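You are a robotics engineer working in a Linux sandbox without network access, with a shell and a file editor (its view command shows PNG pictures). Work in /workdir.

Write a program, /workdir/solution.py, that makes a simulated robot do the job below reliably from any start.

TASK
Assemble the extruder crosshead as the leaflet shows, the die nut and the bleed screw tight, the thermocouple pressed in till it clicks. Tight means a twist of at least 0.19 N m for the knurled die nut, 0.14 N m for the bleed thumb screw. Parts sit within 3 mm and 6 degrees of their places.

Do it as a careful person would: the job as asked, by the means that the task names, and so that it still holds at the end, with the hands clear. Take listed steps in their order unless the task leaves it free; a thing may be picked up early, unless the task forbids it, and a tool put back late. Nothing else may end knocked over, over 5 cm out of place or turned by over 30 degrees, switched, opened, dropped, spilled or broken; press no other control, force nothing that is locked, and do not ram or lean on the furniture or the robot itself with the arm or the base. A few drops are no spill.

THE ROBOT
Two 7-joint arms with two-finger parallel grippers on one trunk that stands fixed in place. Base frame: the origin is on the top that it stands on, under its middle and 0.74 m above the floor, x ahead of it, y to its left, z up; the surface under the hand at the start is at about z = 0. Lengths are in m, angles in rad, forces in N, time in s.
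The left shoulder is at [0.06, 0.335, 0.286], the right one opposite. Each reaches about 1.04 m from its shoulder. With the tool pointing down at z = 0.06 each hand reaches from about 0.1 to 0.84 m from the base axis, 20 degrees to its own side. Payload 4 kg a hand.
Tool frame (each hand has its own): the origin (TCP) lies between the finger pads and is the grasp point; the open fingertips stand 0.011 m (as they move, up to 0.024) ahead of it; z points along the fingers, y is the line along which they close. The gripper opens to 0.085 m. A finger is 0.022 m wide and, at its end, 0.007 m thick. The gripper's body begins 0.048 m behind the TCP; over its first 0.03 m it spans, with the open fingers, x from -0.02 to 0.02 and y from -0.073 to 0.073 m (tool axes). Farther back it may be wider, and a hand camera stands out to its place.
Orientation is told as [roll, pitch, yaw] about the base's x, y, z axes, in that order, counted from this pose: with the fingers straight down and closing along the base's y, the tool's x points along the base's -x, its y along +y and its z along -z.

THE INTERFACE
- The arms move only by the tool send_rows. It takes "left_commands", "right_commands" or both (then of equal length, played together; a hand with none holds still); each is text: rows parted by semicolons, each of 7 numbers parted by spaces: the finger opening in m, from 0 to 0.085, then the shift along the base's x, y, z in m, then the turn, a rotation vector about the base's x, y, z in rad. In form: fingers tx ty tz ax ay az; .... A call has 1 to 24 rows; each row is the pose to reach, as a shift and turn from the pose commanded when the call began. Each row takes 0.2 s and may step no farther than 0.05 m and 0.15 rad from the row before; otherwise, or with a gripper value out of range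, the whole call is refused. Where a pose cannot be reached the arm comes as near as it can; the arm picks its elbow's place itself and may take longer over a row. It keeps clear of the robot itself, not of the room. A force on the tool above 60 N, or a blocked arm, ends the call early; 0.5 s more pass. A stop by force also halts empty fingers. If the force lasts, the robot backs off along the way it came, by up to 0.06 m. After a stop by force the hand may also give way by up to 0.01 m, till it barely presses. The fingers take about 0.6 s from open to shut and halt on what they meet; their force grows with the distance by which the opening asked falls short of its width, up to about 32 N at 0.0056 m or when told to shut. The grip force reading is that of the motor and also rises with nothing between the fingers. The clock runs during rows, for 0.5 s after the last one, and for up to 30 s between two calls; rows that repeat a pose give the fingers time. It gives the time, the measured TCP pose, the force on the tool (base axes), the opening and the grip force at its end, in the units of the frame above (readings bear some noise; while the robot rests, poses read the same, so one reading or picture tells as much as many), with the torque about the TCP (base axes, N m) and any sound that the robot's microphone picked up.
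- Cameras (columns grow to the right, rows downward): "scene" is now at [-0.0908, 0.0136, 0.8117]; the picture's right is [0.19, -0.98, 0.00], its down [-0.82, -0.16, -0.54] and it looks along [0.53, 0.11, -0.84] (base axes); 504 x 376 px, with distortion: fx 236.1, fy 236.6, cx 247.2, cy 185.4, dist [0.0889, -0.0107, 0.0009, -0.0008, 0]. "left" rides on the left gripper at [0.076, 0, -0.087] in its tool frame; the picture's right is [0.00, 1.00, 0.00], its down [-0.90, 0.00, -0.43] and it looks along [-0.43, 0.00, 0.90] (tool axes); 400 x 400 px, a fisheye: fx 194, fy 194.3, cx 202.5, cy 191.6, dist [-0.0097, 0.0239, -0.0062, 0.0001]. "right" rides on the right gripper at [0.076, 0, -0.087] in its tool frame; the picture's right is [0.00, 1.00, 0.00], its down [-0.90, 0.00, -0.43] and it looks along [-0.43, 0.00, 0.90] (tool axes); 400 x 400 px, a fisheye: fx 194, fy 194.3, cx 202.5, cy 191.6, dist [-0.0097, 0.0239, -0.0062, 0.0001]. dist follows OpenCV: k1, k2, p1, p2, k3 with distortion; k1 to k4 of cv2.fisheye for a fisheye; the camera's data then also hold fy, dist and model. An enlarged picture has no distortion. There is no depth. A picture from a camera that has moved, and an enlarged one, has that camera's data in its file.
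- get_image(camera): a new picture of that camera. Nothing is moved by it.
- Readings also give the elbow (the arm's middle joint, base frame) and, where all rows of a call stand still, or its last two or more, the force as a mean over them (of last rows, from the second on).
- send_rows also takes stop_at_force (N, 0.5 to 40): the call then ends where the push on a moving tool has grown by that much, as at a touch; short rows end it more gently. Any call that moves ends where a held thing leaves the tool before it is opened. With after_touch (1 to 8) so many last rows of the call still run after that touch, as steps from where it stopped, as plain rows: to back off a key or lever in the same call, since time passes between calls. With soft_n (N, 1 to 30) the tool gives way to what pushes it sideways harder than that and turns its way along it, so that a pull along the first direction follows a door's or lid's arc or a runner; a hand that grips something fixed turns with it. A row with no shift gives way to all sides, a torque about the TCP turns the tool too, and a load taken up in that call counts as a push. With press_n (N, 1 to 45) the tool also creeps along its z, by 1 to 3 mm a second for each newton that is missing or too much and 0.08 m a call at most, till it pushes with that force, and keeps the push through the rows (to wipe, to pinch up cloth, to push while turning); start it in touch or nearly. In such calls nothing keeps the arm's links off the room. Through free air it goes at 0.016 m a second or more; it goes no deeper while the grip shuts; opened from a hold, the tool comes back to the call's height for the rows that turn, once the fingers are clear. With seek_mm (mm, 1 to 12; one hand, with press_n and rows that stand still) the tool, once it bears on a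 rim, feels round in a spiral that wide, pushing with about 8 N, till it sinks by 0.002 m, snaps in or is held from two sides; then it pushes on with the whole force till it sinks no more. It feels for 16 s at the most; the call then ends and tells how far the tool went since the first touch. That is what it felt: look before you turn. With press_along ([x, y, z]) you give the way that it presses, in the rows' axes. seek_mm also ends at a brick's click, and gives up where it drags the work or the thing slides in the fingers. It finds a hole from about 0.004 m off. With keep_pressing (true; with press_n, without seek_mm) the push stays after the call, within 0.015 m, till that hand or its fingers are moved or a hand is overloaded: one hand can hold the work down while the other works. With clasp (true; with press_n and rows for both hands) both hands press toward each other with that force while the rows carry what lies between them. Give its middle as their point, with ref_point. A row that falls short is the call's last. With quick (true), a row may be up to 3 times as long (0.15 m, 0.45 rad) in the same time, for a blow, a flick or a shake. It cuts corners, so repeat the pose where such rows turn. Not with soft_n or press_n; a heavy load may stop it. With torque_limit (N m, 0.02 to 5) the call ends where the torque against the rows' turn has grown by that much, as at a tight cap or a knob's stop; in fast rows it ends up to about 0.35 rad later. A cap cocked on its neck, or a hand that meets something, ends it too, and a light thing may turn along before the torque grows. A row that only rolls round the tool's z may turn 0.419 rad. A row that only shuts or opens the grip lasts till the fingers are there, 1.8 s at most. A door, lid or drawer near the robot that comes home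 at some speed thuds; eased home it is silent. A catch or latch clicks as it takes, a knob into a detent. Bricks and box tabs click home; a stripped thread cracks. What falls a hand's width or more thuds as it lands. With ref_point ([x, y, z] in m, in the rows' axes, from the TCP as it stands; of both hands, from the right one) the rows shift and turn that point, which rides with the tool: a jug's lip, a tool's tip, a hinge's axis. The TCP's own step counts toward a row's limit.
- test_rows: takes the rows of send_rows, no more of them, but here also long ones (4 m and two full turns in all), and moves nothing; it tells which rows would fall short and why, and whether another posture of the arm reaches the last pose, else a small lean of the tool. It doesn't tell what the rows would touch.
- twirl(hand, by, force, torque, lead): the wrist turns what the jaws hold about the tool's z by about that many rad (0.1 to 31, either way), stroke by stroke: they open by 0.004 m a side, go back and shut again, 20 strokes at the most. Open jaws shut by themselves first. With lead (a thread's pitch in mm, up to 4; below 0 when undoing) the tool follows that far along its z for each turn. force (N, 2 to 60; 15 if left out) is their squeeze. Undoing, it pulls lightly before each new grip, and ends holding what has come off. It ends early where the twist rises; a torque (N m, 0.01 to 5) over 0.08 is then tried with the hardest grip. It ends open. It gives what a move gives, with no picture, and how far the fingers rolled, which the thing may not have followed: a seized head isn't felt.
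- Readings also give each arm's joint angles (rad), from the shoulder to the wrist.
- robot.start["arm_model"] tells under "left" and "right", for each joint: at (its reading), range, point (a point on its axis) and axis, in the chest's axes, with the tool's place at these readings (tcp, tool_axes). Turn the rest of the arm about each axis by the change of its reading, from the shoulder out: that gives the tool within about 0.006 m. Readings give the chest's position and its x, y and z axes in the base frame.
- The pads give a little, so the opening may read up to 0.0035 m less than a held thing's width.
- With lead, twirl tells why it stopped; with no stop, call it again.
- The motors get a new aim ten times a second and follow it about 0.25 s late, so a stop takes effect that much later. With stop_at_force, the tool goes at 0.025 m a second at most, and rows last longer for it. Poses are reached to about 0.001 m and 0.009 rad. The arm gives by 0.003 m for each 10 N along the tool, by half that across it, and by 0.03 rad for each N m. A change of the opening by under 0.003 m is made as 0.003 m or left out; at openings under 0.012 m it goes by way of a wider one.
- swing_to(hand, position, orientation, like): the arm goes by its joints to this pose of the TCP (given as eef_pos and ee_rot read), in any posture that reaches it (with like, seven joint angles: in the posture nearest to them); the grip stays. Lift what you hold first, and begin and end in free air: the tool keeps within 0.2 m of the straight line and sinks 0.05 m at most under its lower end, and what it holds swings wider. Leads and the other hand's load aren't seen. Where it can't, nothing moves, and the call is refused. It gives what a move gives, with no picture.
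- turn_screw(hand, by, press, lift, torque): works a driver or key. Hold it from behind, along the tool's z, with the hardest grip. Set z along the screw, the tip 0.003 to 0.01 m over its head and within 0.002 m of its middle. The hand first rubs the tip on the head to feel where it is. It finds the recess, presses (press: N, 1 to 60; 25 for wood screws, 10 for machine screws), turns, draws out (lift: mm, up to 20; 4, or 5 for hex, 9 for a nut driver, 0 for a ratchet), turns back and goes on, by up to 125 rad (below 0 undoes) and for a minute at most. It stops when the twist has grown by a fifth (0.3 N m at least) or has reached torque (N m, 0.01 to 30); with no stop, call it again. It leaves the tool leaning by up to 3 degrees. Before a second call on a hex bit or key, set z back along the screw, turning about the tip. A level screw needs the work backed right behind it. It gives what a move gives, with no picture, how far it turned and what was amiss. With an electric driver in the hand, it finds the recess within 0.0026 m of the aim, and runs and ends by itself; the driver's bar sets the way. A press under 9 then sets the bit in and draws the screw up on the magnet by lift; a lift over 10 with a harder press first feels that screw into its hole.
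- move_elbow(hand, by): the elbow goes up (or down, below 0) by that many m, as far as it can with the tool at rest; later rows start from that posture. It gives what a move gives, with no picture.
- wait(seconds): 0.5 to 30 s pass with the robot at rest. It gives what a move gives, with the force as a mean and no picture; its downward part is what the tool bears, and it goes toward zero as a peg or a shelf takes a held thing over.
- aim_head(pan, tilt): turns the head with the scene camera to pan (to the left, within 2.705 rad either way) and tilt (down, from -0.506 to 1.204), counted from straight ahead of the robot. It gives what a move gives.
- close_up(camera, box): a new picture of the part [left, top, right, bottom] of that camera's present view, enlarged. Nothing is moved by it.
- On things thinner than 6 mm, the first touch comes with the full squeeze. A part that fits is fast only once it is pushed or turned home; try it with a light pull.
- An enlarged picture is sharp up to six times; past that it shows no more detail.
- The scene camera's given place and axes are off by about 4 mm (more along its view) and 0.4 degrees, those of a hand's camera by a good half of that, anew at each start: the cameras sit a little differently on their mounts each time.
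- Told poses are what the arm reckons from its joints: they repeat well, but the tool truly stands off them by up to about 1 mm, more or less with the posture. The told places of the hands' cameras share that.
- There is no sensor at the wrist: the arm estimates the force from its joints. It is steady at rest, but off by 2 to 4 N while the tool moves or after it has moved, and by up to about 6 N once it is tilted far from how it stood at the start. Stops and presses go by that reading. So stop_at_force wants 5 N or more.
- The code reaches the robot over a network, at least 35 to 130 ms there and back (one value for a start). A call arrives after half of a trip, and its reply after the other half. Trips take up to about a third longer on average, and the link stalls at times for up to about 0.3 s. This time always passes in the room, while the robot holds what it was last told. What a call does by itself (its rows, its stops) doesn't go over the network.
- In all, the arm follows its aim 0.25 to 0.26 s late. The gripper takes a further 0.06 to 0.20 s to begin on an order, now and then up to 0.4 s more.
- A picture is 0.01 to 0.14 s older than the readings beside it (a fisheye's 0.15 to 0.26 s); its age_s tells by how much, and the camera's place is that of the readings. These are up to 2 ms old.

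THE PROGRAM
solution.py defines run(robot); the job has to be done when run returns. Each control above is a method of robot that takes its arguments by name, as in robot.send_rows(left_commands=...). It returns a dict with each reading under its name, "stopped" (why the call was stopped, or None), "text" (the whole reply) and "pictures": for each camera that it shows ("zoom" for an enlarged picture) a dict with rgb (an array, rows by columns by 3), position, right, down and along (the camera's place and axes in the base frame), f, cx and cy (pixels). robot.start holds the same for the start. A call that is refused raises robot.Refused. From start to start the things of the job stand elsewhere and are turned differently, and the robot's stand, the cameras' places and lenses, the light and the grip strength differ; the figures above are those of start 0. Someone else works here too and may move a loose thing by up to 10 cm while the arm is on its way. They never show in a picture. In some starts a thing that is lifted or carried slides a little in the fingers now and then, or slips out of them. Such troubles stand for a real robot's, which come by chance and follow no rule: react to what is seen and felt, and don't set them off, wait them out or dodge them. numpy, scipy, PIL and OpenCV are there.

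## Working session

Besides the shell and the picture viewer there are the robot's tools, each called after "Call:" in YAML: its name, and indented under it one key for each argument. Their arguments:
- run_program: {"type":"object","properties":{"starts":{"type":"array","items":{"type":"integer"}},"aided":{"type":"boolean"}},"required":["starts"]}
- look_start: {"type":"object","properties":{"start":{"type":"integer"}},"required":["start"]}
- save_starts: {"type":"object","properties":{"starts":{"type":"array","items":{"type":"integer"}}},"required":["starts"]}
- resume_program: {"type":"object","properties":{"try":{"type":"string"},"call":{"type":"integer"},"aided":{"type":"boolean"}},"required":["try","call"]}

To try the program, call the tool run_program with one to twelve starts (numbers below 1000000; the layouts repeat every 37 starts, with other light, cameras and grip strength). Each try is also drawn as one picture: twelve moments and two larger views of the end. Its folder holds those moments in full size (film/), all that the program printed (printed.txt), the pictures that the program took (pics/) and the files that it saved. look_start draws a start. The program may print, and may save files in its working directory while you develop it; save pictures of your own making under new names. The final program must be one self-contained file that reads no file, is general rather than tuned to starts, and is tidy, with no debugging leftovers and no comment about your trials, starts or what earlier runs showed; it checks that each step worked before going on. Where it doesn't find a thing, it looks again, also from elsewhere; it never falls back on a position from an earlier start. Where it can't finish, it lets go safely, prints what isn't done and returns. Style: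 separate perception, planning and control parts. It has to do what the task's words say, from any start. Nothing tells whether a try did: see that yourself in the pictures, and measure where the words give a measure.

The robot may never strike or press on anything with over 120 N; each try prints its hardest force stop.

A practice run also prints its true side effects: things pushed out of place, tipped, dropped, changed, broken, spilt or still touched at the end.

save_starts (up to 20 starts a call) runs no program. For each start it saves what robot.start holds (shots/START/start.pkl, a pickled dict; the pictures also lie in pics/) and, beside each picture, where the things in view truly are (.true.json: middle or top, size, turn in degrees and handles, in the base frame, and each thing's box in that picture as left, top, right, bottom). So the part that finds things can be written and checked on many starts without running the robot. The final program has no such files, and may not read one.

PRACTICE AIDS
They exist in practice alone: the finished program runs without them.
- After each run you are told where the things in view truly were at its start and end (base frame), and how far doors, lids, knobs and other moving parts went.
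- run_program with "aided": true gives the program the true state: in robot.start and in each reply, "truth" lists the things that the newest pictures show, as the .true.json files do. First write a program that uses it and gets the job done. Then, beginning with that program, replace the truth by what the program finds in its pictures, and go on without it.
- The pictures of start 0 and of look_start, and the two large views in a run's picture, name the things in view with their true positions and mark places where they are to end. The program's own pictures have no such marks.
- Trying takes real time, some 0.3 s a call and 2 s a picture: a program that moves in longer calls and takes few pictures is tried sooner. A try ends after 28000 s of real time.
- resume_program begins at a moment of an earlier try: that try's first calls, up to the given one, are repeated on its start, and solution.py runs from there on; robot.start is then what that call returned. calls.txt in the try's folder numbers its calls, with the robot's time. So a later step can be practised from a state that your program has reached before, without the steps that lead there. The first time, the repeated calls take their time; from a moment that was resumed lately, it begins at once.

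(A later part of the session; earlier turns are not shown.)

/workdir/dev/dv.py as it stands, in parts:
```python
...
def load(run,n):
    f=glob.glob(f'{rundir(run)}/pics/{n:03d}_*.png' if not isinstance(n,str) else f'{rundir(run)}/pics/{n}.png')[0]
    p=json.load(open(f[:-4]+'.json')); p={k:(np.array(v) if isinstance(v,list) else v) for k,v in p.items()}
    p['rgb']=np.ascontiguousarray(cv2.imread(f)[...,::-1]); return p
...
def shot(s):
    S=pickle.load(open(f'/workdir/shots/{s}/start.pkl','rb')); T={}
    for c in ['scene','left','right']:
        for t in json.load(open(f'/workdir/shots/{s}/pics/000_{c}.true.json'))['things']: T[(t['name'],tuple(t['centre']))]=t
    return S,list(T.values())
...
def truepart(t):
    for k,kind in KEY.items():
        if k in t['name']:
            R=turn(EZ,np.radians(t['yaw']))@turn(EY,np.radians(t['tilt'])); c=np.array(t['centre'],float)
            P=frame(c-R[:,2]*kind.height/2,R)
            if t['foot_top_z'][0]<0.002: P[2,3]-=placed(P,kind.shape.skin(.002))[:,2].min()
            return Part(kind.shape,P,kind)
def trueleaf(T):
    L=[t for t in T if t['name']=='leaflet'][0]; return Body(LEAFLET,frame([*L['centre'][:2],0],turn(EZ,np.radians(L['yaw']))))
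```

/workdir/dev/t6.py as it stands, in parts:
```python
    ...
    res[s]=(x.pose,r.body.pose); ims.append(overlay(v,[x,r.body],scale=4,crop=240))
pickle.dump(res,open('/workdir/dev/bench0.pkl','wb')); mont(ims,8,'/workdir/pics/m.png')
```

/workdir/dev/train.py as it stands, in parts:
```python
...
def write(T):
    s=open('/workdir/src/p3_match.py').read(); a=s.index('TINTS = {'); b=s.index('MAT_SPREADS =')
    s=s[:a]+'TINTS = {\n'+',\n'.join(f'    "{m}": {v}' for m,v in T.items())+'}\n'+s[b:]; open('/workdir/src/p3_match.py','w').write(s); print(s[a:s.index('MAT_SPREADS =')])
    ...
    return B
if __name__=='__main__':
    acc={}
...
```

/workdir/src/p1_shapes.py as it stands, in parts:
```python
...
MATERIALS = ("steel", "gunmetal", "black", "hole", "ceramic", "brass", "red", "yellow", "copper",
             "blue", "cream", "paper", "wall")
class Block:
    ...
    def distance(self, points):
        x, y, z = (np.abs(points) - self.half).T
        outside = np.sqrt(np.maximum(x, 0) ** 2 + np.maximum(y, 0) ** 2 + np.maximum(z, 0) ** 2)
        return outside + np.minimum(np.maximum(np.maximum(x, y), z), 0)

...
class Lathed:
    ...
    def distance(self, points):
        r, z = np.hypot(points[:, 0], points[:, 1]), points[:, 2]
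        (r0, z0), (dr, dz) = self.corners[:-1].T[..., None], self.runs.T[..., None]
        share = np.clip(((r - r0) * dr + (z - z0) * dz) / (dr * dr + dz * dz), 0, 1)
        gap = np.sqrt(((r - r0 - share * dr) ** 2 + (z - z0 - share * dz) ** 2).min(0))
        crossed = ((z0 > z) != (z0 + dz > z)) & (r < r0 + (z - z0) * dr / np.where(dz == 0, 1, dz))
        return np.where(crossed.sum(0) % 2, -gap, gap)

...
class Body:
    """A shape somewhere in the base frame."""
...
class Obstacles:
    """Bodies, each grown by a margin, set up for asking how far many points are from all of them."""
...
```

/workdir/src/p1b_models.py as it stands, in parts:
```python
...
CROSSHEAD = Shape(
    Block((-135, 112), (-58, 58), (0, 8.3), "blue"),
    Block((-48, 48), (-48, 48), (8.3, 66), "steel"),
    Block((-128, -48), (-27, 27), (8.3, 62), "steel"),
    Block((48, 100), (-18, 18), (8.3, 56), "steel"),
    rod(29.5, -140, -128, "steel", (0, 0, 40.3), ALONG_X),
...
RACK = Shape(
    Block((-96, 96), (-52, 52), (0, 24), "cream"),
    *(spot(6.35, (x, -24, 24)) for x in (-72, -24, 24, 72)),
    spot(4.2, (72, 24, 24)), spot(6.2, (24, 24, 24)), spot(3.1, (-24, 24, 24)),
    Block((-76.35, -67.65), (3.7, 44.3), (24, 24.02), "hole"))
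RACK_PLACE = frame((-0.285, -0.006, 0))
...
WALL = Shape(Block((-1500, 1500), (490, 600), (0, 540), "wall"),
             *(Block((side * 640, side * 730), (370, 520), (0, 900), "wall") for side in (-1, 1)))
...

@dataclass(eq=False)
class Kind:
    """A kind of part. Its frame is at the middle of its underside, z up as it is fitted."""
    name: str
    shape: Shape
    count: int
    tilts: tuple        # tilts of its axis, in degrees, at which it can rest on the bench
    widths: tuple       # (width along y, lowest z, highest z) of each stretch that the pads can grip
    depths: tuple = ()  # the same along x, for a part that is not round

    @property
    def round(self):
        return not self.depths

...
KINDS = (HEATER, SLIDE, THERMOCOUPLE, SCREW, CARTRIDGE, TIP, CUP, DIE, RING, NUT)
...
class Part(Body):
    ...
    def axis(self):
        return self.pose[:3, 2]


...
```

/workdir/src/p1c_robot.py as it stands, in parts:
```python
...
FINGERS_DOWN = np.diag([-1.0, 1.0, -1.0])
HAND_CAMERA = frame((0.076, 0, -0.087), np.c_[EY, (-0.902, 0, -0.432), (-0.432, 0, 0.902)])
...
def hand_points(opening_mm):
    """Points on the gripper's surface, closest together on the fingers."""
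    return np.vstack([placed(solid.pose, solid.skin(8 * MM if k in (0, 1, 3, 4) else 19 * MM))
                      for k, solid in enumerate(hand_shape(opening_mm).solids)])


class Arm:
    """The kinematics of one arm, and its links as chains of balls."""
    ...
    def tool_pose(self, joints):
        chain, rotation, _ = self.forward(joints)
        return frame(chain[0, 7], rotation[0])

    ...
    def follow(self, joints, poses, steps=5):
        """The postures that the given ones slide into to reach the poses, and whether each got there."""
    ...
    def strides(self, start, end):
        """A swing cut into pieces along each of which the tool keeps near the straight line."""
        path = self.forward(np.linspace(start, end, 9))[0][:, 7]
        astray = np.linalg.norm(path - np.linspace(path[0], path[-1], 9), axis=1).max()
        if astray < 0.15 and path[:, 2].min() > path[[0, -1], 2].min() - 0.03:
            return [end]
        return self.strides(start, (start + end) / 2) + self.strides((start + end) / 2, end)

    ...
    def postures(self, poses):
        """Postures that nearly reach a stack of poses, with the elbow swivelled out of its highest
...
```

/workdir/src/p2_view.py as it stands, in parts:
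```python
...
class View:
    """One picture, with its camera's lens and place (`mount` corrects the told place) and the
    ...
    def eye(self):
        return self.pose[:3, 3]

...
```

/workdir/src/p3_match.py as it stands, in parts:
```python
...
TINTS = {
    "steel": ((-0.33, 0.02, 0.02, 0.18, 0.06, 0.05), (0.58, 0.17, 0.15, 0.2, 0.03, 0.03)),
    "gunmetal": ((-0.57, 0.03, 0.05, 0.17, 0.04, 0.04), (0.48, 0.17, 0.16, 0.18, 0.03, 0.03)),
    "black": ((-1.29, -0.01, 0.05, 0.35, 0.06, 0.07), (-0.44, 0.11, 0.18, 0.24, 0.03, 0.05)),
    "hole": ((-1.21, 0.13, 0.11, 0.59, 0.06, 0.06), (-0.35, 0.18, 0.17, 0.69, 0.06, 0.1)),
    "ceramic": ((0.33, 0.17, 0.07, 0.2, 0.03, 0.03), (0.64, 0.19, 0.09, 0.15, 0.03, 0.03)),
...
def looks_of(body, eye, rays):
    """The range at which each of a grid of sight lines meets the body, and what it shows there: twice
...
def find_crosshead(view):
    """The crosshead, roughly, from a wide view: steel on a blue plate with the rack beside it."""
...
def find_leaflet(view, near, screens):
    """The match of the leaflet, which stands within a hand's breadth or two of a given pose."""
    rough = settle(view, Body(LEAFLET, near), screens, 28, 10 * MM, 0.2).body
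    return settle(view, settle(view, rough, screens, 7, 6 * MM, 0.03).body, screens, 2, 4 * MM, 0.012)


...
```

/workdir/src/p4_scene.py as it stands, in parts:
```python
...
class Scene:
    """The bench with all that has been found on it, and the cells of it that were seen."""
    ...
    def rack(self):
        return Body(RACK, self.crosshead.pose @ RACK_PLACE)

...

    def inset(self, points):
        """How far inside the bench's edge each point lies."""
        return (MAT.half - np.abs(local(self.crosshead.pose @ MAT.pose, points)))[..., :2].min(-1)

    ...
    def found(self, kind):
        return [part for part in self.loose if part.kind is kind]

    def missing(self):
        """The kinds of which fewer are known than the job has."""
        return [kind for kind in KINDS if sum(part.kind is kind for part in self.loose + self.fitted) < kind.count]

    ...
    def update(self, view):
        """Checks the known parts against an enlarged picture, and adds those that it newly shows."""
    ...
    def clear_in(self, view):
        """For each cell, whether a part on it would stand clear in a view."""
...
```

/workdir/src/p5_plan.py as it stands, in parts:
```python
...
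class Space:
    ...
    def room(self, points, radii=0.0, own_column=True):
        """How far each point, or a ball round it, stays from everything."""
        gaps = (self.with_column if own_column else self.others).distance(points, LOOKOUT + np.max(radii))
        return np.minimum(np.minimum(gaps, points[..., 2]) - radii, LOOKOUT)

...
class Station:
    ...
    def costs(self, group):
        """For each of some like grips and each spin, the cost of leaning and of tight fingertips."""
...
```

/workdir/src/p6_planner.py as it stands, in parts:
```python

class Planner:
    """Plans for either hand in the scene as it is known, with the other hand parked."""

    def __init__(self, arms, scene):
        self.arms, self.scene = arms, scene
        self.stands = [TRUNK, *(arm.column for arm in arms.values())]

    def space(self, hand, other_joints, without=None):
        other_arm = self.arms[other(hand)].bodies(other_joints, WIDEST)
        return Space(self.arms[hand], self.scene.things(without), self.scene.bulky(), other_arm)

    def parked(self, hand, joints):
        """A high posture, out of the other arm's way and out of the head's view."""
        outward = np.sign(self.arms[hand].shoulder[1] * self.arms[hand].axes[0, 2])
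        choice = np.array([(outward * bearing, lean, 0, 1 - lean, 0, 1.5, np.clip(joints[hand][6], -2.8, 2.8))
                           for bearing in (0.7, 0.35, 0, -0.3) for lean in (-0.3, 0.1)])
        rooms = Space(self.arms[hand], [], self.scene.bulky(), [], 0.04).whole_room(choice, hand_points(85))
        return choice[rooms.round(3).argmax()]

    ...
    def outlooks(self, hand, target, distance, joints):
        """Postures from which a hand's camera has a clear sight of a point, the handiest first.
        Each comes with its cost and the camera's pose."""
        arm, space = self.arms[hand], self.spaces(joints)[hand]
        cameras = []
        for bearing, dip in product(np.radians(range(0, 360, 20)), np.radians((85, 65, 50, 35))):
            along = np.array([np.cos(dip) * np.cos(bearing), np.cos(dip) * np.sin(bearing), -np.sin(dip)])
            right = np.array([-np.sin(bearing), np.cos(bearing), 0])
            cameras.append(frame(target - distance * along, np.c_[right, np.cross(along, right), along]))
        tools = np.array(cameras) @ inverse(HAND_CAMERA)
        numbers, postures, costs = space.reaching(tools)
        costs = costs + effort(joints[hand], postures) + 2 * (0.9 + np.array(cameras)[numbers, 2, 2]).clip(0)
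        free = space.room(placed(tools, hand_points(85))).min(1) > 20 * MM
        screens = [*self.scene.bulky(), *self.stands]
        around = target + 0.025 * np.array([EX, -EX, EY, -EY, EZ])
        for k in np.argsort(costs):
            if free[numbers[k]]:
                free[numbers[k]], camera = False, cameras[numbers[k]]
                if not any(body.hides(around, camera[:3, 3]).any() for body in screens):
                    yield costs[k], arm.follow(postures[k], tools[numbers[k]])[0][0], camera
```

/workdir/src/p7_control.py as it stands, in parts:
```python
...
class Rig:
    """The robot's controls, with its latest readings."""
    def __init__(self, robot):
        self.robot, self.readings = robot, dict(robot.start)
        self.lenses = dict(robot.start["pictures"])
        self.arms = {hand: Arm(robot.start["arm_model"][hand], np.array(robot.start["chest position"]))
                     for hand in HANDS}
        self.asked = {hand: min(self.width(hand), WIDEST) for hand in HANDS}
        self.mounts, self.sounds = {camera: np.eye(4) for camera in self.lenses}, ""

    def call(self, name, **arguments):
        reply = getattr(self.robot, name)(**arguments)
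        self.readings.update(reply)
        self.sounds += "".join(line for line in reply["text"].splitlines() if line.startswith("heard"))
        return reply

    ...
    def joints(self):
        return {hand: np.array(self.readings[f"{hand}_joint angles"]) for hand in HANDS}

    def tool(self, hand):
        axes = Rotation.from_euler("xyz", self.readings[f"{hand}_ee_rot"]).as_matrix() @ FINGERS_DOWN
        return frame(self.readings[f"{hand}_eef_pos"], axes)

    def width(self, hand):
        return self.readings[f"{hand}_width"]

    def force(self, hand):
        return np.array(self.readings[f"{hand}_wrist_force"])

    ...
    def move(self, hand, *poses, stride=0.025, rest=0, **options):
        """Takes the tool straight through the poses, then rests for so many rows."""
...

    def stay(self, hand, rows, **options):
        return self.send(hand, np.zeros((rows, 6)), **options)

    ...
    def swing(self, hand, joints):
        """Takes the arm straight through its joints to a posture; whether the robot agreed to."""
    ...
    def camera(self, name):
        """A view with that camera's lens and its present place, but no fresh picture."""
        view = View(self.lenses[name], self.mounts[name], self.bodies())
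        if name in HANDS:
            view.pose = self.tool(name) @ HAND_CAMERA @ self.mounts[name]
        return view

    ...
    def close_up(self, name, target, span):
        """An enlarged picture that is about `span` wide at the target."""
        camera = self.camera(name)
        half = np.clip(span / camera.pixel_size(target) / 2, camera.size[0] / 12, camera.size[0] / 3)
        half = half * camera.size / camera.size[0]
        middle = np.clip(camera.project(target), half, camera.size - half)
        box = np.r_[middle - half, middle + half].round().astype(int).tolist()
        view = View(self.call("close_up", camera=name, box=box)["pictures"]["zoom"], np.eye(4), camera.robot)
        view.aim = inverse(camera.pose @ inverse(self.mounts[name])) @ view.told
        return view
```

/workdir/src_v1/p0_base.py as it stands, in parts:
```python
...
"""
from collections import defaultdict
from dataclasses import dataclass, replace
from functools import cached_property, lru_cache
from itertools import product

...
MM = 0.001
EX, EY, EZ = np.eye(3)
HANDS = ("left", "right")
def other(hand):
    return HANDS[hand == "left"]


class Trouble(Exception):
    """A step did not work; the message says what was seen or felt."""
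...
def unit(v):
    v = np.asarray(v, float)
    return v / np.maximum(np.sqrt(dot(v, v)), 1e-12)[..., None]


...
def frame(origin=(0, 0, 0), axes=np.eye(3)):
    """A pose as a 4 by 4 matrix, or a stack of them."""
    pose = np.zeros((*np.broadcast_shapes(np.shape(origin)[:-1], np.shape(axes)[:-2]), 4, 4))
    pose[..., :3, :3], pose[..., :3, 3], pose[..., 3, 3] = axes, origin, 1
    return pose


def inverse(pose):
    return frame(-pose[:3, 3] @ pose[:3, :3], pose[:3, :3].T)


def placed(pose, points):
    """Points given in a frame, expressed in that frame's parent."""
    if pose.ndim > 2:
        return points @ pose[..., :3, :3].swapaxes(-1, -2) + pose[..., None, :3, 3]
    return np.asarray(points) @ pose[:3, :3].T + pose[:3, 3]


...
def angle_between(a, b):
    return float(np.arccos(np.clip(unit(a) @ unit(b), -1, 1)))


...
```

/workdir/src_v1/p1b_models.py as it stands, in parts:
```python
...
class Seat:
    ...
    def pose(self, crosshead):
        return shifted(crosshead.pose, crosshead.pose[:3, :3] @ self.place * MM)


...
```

```bash
cd /workdir; python3 - <<'E'
s=open('src/p7_control.py').read()
s=s.replace('''        view = View(self.call("close_up", camera=name, box=box)["pictures"]["zoom"], np.eye(4), camera.robot)
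        view.aim = inverse(camera.pose @ inverse(self.mounts[name])) @ view.told
        return view
''','''        return View(self.call("close_up", camera=name, box=box)["pictures"]["zoom"], self.mounts[name], camera.robot)


class Pilot:
    """Takes the arms from place to place along planned routes."""

    def __init__(self, rig, planner):
        self.rig, self.planner = rig, planner

    def travel(self, hand, goal, load=()):
        """Brings an arm into a posture; `load` are points of what it holds, in the tool frame."""
        rig, arm = self.rig, self.rig.arms[hand]
        points = np.vstack([hand_points(round(rig.width(hand) / MM)), *load])
        for _ in range(4):
            start = rig.joints[hand]
            if np.abs(goal - start).max() < 0.2 and np.abs(arm.tool_pose(goal) - arm.tool_pose(start)).max() < 0.02:
                return
            route = self.planner.space(hand, rig.joints[other(hand)]).route(start, goal, points)
            if not route:
                raise Trouble(f"the {hand} arm has no clear way")
            for posture in (piece for a, b in zip([start, *route], route) for piece in arm.strides(a, b)):
                if not rig.swing(hand, posture):
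                    rig.glide(hand, *map(arm.tool_pose, np.linspace(rig.joints[hand], posture, 9)[1:]))
                if np.abs(posture - rig.joints[hand]).max() > 0.3:
                    break
        raise Trouble(f"the {hand} arm does not take the posture planned for it")

    def park(self, *hands):
        for hand in hands:
            self.travel(hand, self.planner.parked(hand, self.rig.joints))

    def go_to(self, hand, posture, tool, load=()):
        """Brings a hand to rest at a tool pose, with the other arm out of the way."""
        self.park(other(hand))
        self.travel(hand, posture, load)
        self.rig.glide(hand, tool, rest=2)
''')
s=s.replace('''    def stay(self''','''    def glide(self, hand, *poses, **options):
        """A move through free air."""
        stopped = self.move(hand, *poses, **options)["stopped"]
        if stopped:
            raise Trouble(f"the {hand} hand was stopped: {stopped}")

    def stay(self''')
open('src/p7_control.py','w').write(s)
E
cat > src/p8_lookout.py <<'E'


# ======================================================================================
# The job: looking over the bench
# ======================================================================================

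def find_bench(rig):
    """The scene with the crosshead roughly placed; the head looks round if it is not in view."""
    view = rig.camera("scene")
    for target in ((0.3, 0, 0), (0.3, 0.3, 0), (0.3, -0.3, 0), (0.7, 0, 0), None):
        crosshead = find_crosshead(view)
        if crosshead:
            return Scene(crosshead)
        if target:
            view = rig.aim_head(np.array(target))
    raise Trouble("the crosshead is not to be seen")


class Lookout:
    """Takes the pictures that keep the scene up to date."""

    def __init__(self, rig, pilot, planner, scene):
        self.rig, self.pilot, self.planner, self.scene = rig, pilot, planner, scene

    def begin(self):
        """Places the leaflet and the crosshead, and with the crosshead finds how the cameras sit."""
        rig, scene = self.rig, self.scene
        self.pilot.park(*HANDS)
        self.place_leaflet(rig.aim_head(scene.crosshead.middle))
        views = {hand: taken for hand in HANDS if (taken := self.views_of_crosshead(hand))}
        if not views:
            raise Trouble("neither hand can get a view of the crosshead")
        scene.crosshead, mounts, support = calibrate(scene.crosshead, views)
        if support < 0.5:
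            raise Trouble("the crosshead does not look as expected")
        self.pilot.park(*HANDS)
        view = rig.close_up("scene", (scene.crosshead.middle + scene.rack.middle) / 2, 0.7)
        rig.mounts.update(mounts, scene=head_mount(view, [scene.crosshead, scene.rack]))

    def place_leaflet(self, view):
        scene = self.scene
        near = scene.leaflet.pose if scene.leaflet else scene.crosshead.pose @ frame((0, 0.29, 0))
        match = find_leaflet(view, near, [scene.crosshead, scene.rack, scene.wall])
        if match.quality > 0.5:
            scene.leaflet = match.body

    def views_of_crosshead(self, hand):
        """Close-ups from up to three sides."""
        target, views = self.scene.crosshead.middle, []
        for _ in range(3):
            outlooks = (outlook for outlook in self.planner.outlooks(hand, target, 0.26, self.rig.joints)
                        if all(angle_between(outlook.camera[:3, 0], view.pose[:3, 0]) > 1.5 for view in views))
            if not self.stand_at(hand, outlooks):
                break
            views.append(self.rig.close_up(hand, target, 0.28))
        return views

    def stand_at(self, hand, outlooks):
        """Takes a hand to the first of some outlooks that it can get to."""
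        for outlook in islice(outlooks, 4):
            with suppress(Trouble):
                self.pilot.go_to(hand, outlook.joints, outlook.camera @ inverse(HAND_CAMERA))
                return True
        return False

    def survey(self):
        """Looks over the bench with the head, until nothing is missing."""
        rig, scene = self.rig, self.scene
        self.pilot.park(*HANDS)
        self.place_leaflet(rig.aim_head(scene.crosshead.middle))
        todo, scene.seen[:] = scene.clear_in(rig.camera("scene")), False
        places = scene.places()
        while todo.any() and (scene.missing() or scene.remoteness()[todo].min() < 1):
            first = places[todo][scene.remoteness()[todo].argmin()]
            target = places[todo & (np.linalg.norm(places - first, axis=1) < 0.2)].mean(0) + 0.03 * EZ
            scene.update(rig.close_up("scene", target, 0.48))
            todo &= ~scene.seen & (np.linalg.norm(places - first, axis=1) > 0.05)

    def search(self, kinds, looks):
        """Looks with the hands where nothing has looked yet, while one of some kinds is missing."""
        scene, places = self.scene, self.scene.places()
        todo = Obstacles([scene.crosshead, scene.wall, *self.planner.stands]).distance(places + 5 * MM * EZ, 0.01) > 0
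        for _ in range(looks):
            todo &= ~scene.seen
            if not todo.any() or not set(kinds) & set(scene.missing()):
                return
            around = np.linalg.norm(places[todo, None] - places[todo], axis=2) < 0.1
            target = places[todo][(around @ np.exp(-scene.remoteness()[todo] ** 4 / 2)).argmax()]
            self.look_at(target + 0.03 * EZ)
            todo &= np.linalg.norm(places - target, axis=1) > 0.05

    def look_at(self, target):
        """Looks at a place from above with whichever hand is handier."""
        joints = self.rig.joints
        choices = [(hand, list(islice(self.planner.outlooks(hand, target, 0.3, joints), 4))) for hand in HANDS]
        for hand, outlooks in sorted(choices, key=lambda choice: choice[1][0].cost if choice[1] else np.inf):
            if self.stand_at(hand, outlooks):
                return self.scene.update(self.rig.close_up(hand, target, 0.36))

    def find(self, kind):
        """The loose parts of a kind; if none is known, it looks ever more thoroughly."""
        scene = self.scene
        if not scene.found(kind):
            self.survey()
            self.search([kind], 10)
        if not scene.found(kind):
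            scene.seen[:] = False
            self.search([kind], 20)
        return scene.found(kind)
E
python3 - <<'E'
s=open('/workdir/src/p0_base.py').read()
s=s.replace("from collections import defaultdict\n","from collections import defaultdict\nfrom contextlib import suppress\n").replace("import product","import islice, product")
open('/workdir/src/p0_base.py','w').write(s)
s=open('/workdir/src/p4_scene.py').read()
s=s.replace('''    def inset(self''','''    def remoteness(self):
        """How far each cell is from the crosshead, counted in half widths of the bench's working area."""
        return np.hypot(self.cells[:, 0] / 0.5, self.cells[:, 1] / 0.28)

    def inset(self''')
open('/workdir/src/p4_scene.py','w').write(s)
s=open('/workdir/src/p6_planner.py').read()
s=s.replace('''

class Planner:''','''

@dataclass(eq=False)
class Outlook:
    """A place for a hand's camera."""
    camera: np.ndarray
    joints: np.ndarray
    cost: float


class Planner:''')
s=s.replace('''        """Postures from which a hand's camera has a clear sight of a point, the handiest first.
        Each comes with its cost and the camera's pose."""''','''        """Places from which a hand's camera has a clear sight of a point, the handiest first."""''')
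s=s.replace("yield costs[k], arm.follow(postures[k], tools[numbers[k]])[0][0], camera","yield Outlook(camera, arm.follow(postures[k], tools[numbers[k]])[0][0], costs[k])")
s=s.replace("        free = space.room(placed(tools, hand_points(85))).min(1) > 20 * MM\n","        points = placed(tools, hand_points(85))\n        free = (space.room(points).min(1) > 20 * MM) & (points[..., 2].min(1) > 0.11)\n")
open('/workdir/src/p6_planner.py','w').write(s)
E
cat > dev/logx.py <<'E'


# ---- dev logging
import time, pickle, traceback, resource
np.set_printoptions(precision=4,suppress=True,linewidth=200)
if 'REPLAY' not in globals():
    LOG=open('log.txt','w'); REC=open('replies.pkl','wb')
    def log(*a): print(*a,file=LOG,flush=True)
else: REC=None
_call=Rig.call; NC=[0]
def _slim(r):
    r=dict(r)
    if r.get('pictures'): r['pictures']={k:{a:b for a,b in p.items() if a!='rgb'} for k,p in r['pictures'].items()}
    return r
_init=Rig.__init__
def _init2(self,robot):
    if REC: pickle.dump(('start',{},_slim(robot.start)),REC); REC.flush()
    _init(self,robot)
Rig.__init__=_init2
def _logged(self,name,**k):
    h=k.get('hand') or ('left' if 'left_commands' in k else 'right' if 'right_commands' in k else None)
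    opts={a:b for a,b in k.items() if a not in('left_commands','right_commands','hand','position','orientation','like')}
    NC[0]+=1
    try: r=_call(self,name,**k)
    except self.robot.Refused as e:
        if REC: pickle.dump((name,k,str(e)),REC); REC.flush()
        NC[0]-=1; log('  #%d'%NC[0],name,h,'REFUSED',e,self.joints[h].round(2) if h else '',np.round(k.get('like',0),2)); raise
    if REC: pickle.dump((name,k,_slim(r)),REC); REC.flush()
    if h:
        extra=np.round(self.joints[h]-k['like'],2) if 'like' in k else self.joints[h].round(2)
        log('  #%d'%NC[0],'%.1f'%r['time_s'],name,h[0],opts or '',(self.tool(h)[:3,3]*1000).round(1),'w%.1f'%(self.width(h)*1000),'F',self.force(h).round(1),'q',extra)
        known=('time_s','left_','right_','chest','head','left j','right j')
        for l in r['text'].split('\n'):
            if l.strip() and not l.startswith(known): log('      |',l[:200])
    else: log('  #%d'%NC[0],name,opts)
    return r
Rig.call=_logged
def show(p): return '%s%s t%d q%.2f'%(p.kind.name.split()[-1][:4],(p.middle*1000).round().astype(int),np.degrees(np.arccos(np.clip(p.axis[2],-1,1))),p.quality)
_update=Scene.update
def _update2(self,view):
    a=list(self.loose); t=time.process_time(); _update(self,view)
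    log('    update %.1fs'%(time.process_time()-t),'-',[show(p) for p in a if p not in self.loose],'+',[show(p) for p in self.loose if p not in a])
Scene.update=_update2
_cal=calibrate
def calibrate(c,v):
    r=_cal(c,v); log('CAL',r[0].pose[:2,3],np.degrees(np.arctan2(r[0].pose[1,0],r[0].pose[0,0])).round(2),'was',c.pose[:2,3],{h:(len(v[h]),(m[:3,3]*1000).round(1),np.degrees(Rotation.from_matrix(m[:3,:3]).as_rotvec()).round(2)) for h,m in r[1].items()},r[2]); return r
_hm=head_mount
def head_mount(v,b):
    m=_hm(v,b); log('HEAD',(m[:3,3]*1000).round(1),np.degrees(Rotation.from_matrix(m[:3,:3]).as_rotvec()).round(2)); return m
def usage(): return 'cpu %.0fs mem %dMB'%(time.process_time(),resource.getrusage(resource.RUSAGE_SELF).ru_maxrss/1024)
E
cat > dev/x2.py <<'E'
def run(robot):
    rig=Rig(robot)
    try:
        scene=find_bench(rig); planner=Planner(rig.arms,scene); pilot=Pilot(rig,planner); look=Lookout(rig,pilot,planner,scene)
        look.begin(); log(usage()); look.survey(); log(usage()); look.search(KINDS,3)
        log('LOOSE',[show(p) for p in scene.loose]); print('missing',[k.name for k in scene.missing()],len(scene.loose),usage())
        pickle.dump((scene.crosshead.pose,scene.leaflet and scene.leaflet.pose,rig.mounts),open('bench.pkl','wb'))
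        for p in scene.loose[1::4]: look.look_at(p.middle); rig.close_up(min(HANDS,key=lambda h:rig.tool(h)[2,3]),p.middle,.12)
    except Exception: log(traceback.format_exc()); print(traceback.format_exc()[-300:])
E
cat > dev/fake.py <<'E'
"""kinematic stand-in for smoke tests: start pictures of a shot, crude renderings"""
from train import *
class Refused(Exception): pass
class Fake:
    Refused=Refused
    def __init__(s,n):
        s.start,T=shot(n); S=s.start; s.arms={h:Arm(S['arm_model'][h],np.array(S['chest position'])) for h in HANDS}
        s.q={h:np.array(S[h+'_joint angles']) for h in HANDS}; s.w={h:.085 for h in HANDS}; s.t=0
        X=pickle.load(open('/workdir/dev/bench0.pkl','rb'))[n][0]
        s.bodies=[Body(CROSSHEAD,X),Body(RACK,X@RACK_PLACE),trueleaf(T),Body(WALL,X)]+[truepart(t) for t in T if t['name']!='leaflet']
    def reply(s,**k):
        r=dict(time_s=s.t,stopped=None,text='',pictures={},**k)
        for h in HANDS:
            P=s.arms[h].tool_pose(s.q[h]); r.update({h+'_eef_pos':P[:3,3],h+'_ee_rot':Rotation.from_matrix(P[:3,:3]@FINGERS_DOWN).as_euler('xyz'),h+'_width':s.w[h],h+'_wrist_force':[0,0,0],h+'_joint angles':s.q[h]})
        return r
    def swing_to(s,hand,like,**k): s.t+=.7+3.2*np.abs(like-s.q[hand]).max(); s.q[hand]=np.array(like); return s.reply()
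    def send_rows(s,left_commands=None,right_commands=None,**k):
        h='left' if left_commands else 'right'; rows=np.array([r.split() for r in (left_commands or right_commands).split(';')],float); P=s.arms[h].tool_pose(s.q[h])
        for r in rows: s.q[h]=s.arms[h].follow(s.q[h],frame(P[:3,3]+r[1:4],Rotation.from_rotvec(r[4:]).as_matrix()@P[:3,:3]))[0][0]
        s.w[h]=r[0]; s.t+=.5+.2*len(rows); return s.reply()
    def wait(s,seconds): return s.reply()
    def aim_head(s,pan,tilt): return s.reply()
    def get_image(s,camera): r=s.reply(); r['pictures']={camera:s.start['pictures'][camera]}; return r
    def close_up(s,camera,box):
        p=s.start['pictures'][camera]; v=View(p); P=v.told if camera=='scene' else s.arms[camera].tool_pose(s.q[camera])@HAND_CAMERA; z=v.size[0]/(box[2]-box[0])
        pic=dict(rgb=p['rgb'],position=P[:3,3],right=P[:3,0],down=P[:3,1],along=P[:3,2],f=p['f']*z,cx=(p['cx']-box[0])*z,cy=(p['cy']-box[1])*z); v=View(pic)
        px=np.stack(np.meshgrid(*map(np.arange,v.size)),-1); rays=unit(np.dstack([(px-v.centre)/v.focal,np.ones(px.shape[:2])])@P[:3,:3].T)
        D=np.full(px.shape[:2],9.); t=np.zeros(px.shape[:2]+(3,))
        for b in s.bodies:
            d,L=looks_of(b,v.eye,rays)
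            for l in np.unique(L[L>=0]): t[(L==l)&(d<D)]=TINTS[MATERIALS[l//2]][l%2][:3]
            D=np.minimum(D,d)
        t+=(4.7,-.15,-.19); g=t[...,0]-(t[...,1]+t[...,2])/3
        pic['rgb']=np.uint8(np.clip(np.exp(np.dstack([g+t[...,1],g,g+t[...,2]]))-10,0,255)); r=s.reply(); r['pictures']={'zoom':pic}; return r
REPLAY=1; log=print
exec(open('/workdir/dev/logx.py').read())
if __name__=='__main__':
    exec(open(sys.argv[1]).read()); os.chdir('/tmp'); run(Fake(int(sys.argv[2])))
E
cd dev; export OMP_NUM_THREADS=1 OPENBLAS_NUM_THREADS=1; python3 fake.py x2.py 5 | cut -c1-260
```

```text
  #1 4.7 swing_to l  [309.8 538.6 609.8] w85.0 F [0 0 0] q [0. 0. 0. 0. 0. 0. 0.]
  #2 7.9 swing_to r  [ 309.7 -538.5  609.8] w85.0 F [0 0 0] q [0. 0. 0. 0. 0. 0. 0.]
  #3 aim_head {'pan': -0.14075568376562284, 'tilt': 1.119962581135617}
  #4 wait {'seconds': 0.5}
  #5 get_image {'camera': 'scene'}
  #6 11.1 swing_to l  [484.6 255.1 406.8] w85.0 F [0 0 0] q [0. 0. 0. 0. 0. 0. 0.]
  #7 14.3 swing_to l  [277.3 -40.8 189.9] w85.0 F [0 0 0] q [0. 0. 0. 0. 0. 0. 0.]
  #8 15.4 send_rows l  [277.3 -40.8 189.9] w85.0 F [0 0 0] q [ 0.85  0.56  0.    1.55 -0.28  1.28  2.41]
  #9 close_up {'camera': 'left', 'box': [98, 87, 307, 296]}
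  #10 22.8 swing_to l  [265.5 -75.  186.9] w85.0 F [0 0 0] q [0. 0. 0. 0. 0. 0. 0.]
  #11 23.9 send_rows l  [265.5 -75.  186.9] w85.0 F [0 0 0] q [ 1.1   0.46  0.    1.68 -0.    1.    0.3 ]
  #12 close_up {'camera': 'left', 'box': [98, 87, 307, 296]}
  #13 29.9 swing_to l  [292.1 -28.9 186.9] w85.0 F [0 0 0] q [0. 0. 0. 0. 0. 0. 0.]
  #14 31.0 send_rows l  [292.1 -28.9 186.9] w85.0 F [0 0 0] q [ 1.    0.41  0.    1.76  0.01  0.97 -1.36]
  #15 close_up {'camera': 'left', 'box': [98, 87, 307, 296]}
  #16 34.5 swing_to l  [489.7 265.3 408.8] w85.0 F [0 0 0] q [0. 0. 0. 0. 0. 0. 0.]
  #17 37.9 swing_to l  [309.7 538.6 609.7] w85.0 F [0 0 0] q [0. 0. 0. 0. 0. 0. 0.]
  #18 39.9 swing_to r  [ 466.4 -295.5  373.2] w85.0 F [0 0 0] q [0. 0. 0. 0. 0. 0. 0.]
  #19 41.9 swing_to r  [276.2 -46.9 189.9] w85.0 F [0 0 0] q [0. 0. 0. 0. 0. 0. 0.]
  #20 43.0 send_rows r  [276.2 -46.9 189.9] w85.0 F [0 0 0] q [ 0.13  0.49 -0.74  1.85 -0.01  1.06  1.97]
  #21 close_up {'camera': 'right', 'box': [98, 87, 307, 296]}
  #22 49.8 swing_to r  [276.8 -10.7 186.9] w85.0 F [0 0 0] q [0. 0. 0. 0. 0. 0. 0.]
  #23 50.9 send_rows r  [276.8 -10.7 186.9] w85.0 F [0 0 0] q [ 0.97  0.32  0.    1.9  -0.    0.91  0.08]
  #24 close_up {'camera': 'right', 'box': [98, 87, 307, 296]}
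  #25 56.9 swing_to r  [286.1 -63.1 186.9] w85.0 F [0 0 0] q [0. 0. 0. 0. 0. 0. 0.]
  #26 58.0 send_rows r  [286.1 -63.1 186.9] w85.0 F [0 0 0] q [ 0.87  0.25  0.    2.    0.01  0.89 -1.58]
  #27 close_up {'camera': 'right', 'box': [98, 87, 307, 296]}
  #28 61.2 swing_to r  [ 459.8 -295.8  396.1] w85.0 F [0 0 0] q [0. 0. 0. 0. 0. 0. 0.]
  #29 64.4 swing_to r  [ 309.7 -538.5  609.7] w85.0 F [0 0 0] q [0. 0. 0. 0. 0. 0. 0.]
  #30 close_up {'camera': 'scene', 'box': [141, 90, 346, 243]}
cpu 7s mem 189MB
  #31 aim_head {'pan': -0.1372631652095074, 'tilt': 1.1215097530290556}
  #32 wait {'seconds': 0.5}
  #33 get_image {'camera': 'scene'}
  #34 close_up {'camera': 'scene', 'box': [210, 140, 356, 249]}
    update 3.8s - [] + ['nut[ 377 -232   31] t0 q2.39', 'cart[ 148 -229   34] t0 q1.63', 'scre[383 -72  15] t0 q2.43', 'heat[136  73  33] t0 q1.95', 'heat[ 65 105  33] t0 q2.07', 'heat[ 85 151  33] t0 q2.00', 'ring[  54 -205    4] t0 q2.46', 'die[ 266 -229    
  #35 close_up {'camera': 'scene', 'box': [187, 90, 321, 189]}
    update 1.7s - [] + ['slid[386   5  37] t0 q2.03', 'heat[365 204  33] t0 q1.75', 'ther[342 304   8] t92 q2.10']
  #36 close_up {'camera': 'scene', 'box': [307, 128, 436, 224]}
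    update 1.1s - [] + ['cup[ 289 -281   17] t0 q2.28']
  #37 close_up {'camera': 'scene', 'box': [117, 144, 261, 252]}
    update 0.6s - [] + ['tip[146 217  20] t0 q2.37']
  #38 close_up {'camera': 'scene', 'box': [274, 205, 420, 314]}
    update 0.4s - [] + []
  #39 close_up {'camera': 'scene', 'box': [287, 72, 405, 160]}
    update 0.8s - [] + []
  #40 close_up {'camera': 'scene', 'box': [106, 83, 230, 176]}
    update 0.3s - [] + []
  #41 close_up {'camera': 'scene', 'box': [393, 127, 504, 210]}
    update 0.1s - [] + []
cpu 18s mem 189MB
LOOSE ['nut[ 377 -232   31] t0 q2.39', 'cart[ 148 -229   34] t0 q1.63', 'scre[383 -72  15] t0 q2.43', 'heat[136  73  33] t0 q1.95', 'heat[ 65 105  33] t0 q2.07', 'heat[ 85 151  33] t0 q2.00', 'ring[  54 -205    4] t0 q2.46', 'die[ 266 -229    9] t0 q1.92', 'sl
missing [] 13 cpu 18s mem 189MB
  #42 68.4 swing_to l  [528.1 178.2 453.7] w85.0 F [0 0 0] q [0. 0. 0. 0. 0. 0. 0.]
  #43 72.3 swing_to l  [ 200.1 -228.6  218.1] w85.0 F [0 0 0] q [0. 0. 0. 0. 0. 0. 0.]
  #44 73.4 send_rows l  [ 200.1 -228.6  218.1] w85.0 F [0 0 0] q [ 1.33  0.7   0.    1.13  0.01  1.31 -1.33]
  #45 close_up {'camera': 'left', 'box': [86, 75, 319, 308]}
    update 0.3s - [] + []
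  #46 close_up {'camera': 'left', 'box': [164, 153, 241, 230]}
  #47 77.4 swing_to l  [160.1  88.  197.5] w85.0 F [0 0 0] q [0. 0. 0. 0. 0. 0. 0.]
  #48 78.5 send_rows l  [160.1  88.  197.5] w85.0 F [0 0 0] q [ 1.07  0.21  0.    2.05 -0.1   1.12 -0.31]
  #49 close_up {'camera': 'left', 'box': [86, 75, 319, 308]}
    update 0.3s - [] + []
  #50 close_up {'camera': 'left', 'box': [164, 153, 241, 230]}
  #51 81.5 swing_to l  [416.9 203.6 217.1] w85.0 F [0 0 0] q [0. 0. 0. 0. 0. 0. 0.]
  #52 82.6 send_rows l  [416.9 203.6 217.1] w85.0 F [0 0 0] q [ 0.34  0.26  0.    1.87  0.    1.01 -0.34]
  #53 close_up {'camera': 'left', 'box': [86, 75, 319, 308]}
    update 2.8s - [] + []
  #54 close_up {'camera': 'left', 'box': [164, 153, 241, 230]}
```

```bash
cd /workdir; ls; wc -l src/*.py dev/*.py; cat dev/build.sh
```

```text
__pycache__
dev
pics
runs
shots
solution.py
src
src_v1
start0
   100 src/p0_base.py
   218 src/p1_shapes.py
   151 src/p1b_models.py
   140 src/p1c_robot.py
   160 src/p2_view.py
   181 src/p3_match.py
   177 src/p4_scene.py
   290 src/p5_plan.py
    85 src/p6_planner.py
   148 src/p7_control.py
   109 src/p8_lookout.py
    29 dev/ana.py
    21 dev/d9.py
    84 dev/dv.py
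    13 dev/e1.py
    58 dev/e2.py
    37 dev/e3.py
    38 dev/fake.py
    55 dev/kin.py
    66 dev/lib0.py
    50 dev/logx.py
    22 dev/mont.py
    10 dev/t1.py
     4 dev/t10.py
    30 dev/t11.py
     8 dev/t12.py
     8 dev/t13.py
    15 dev/t14.py
    14 dev/t15.py
     8 dev/t2.py
    10 dev/t3.py
    20 dev/t4.py
    13 dev/t5.py
    13 dev/t6.py
    14 dev/t7.py
    34 dev/t8.py
    17 dev/t9.py
    39 dev/train.py
    60 dev/x1.py
     9 dev/x2.py
  2558 total
#!/bin/bash
# build.sh [dev files...] : solution.py = src + dev files
cd /workdir; cat src/p*.py > solution.py; for f in "$@"; do cat dev/$f >> solution.py; done; python3 -m py_compile solution.py && wc -l solution.py
```

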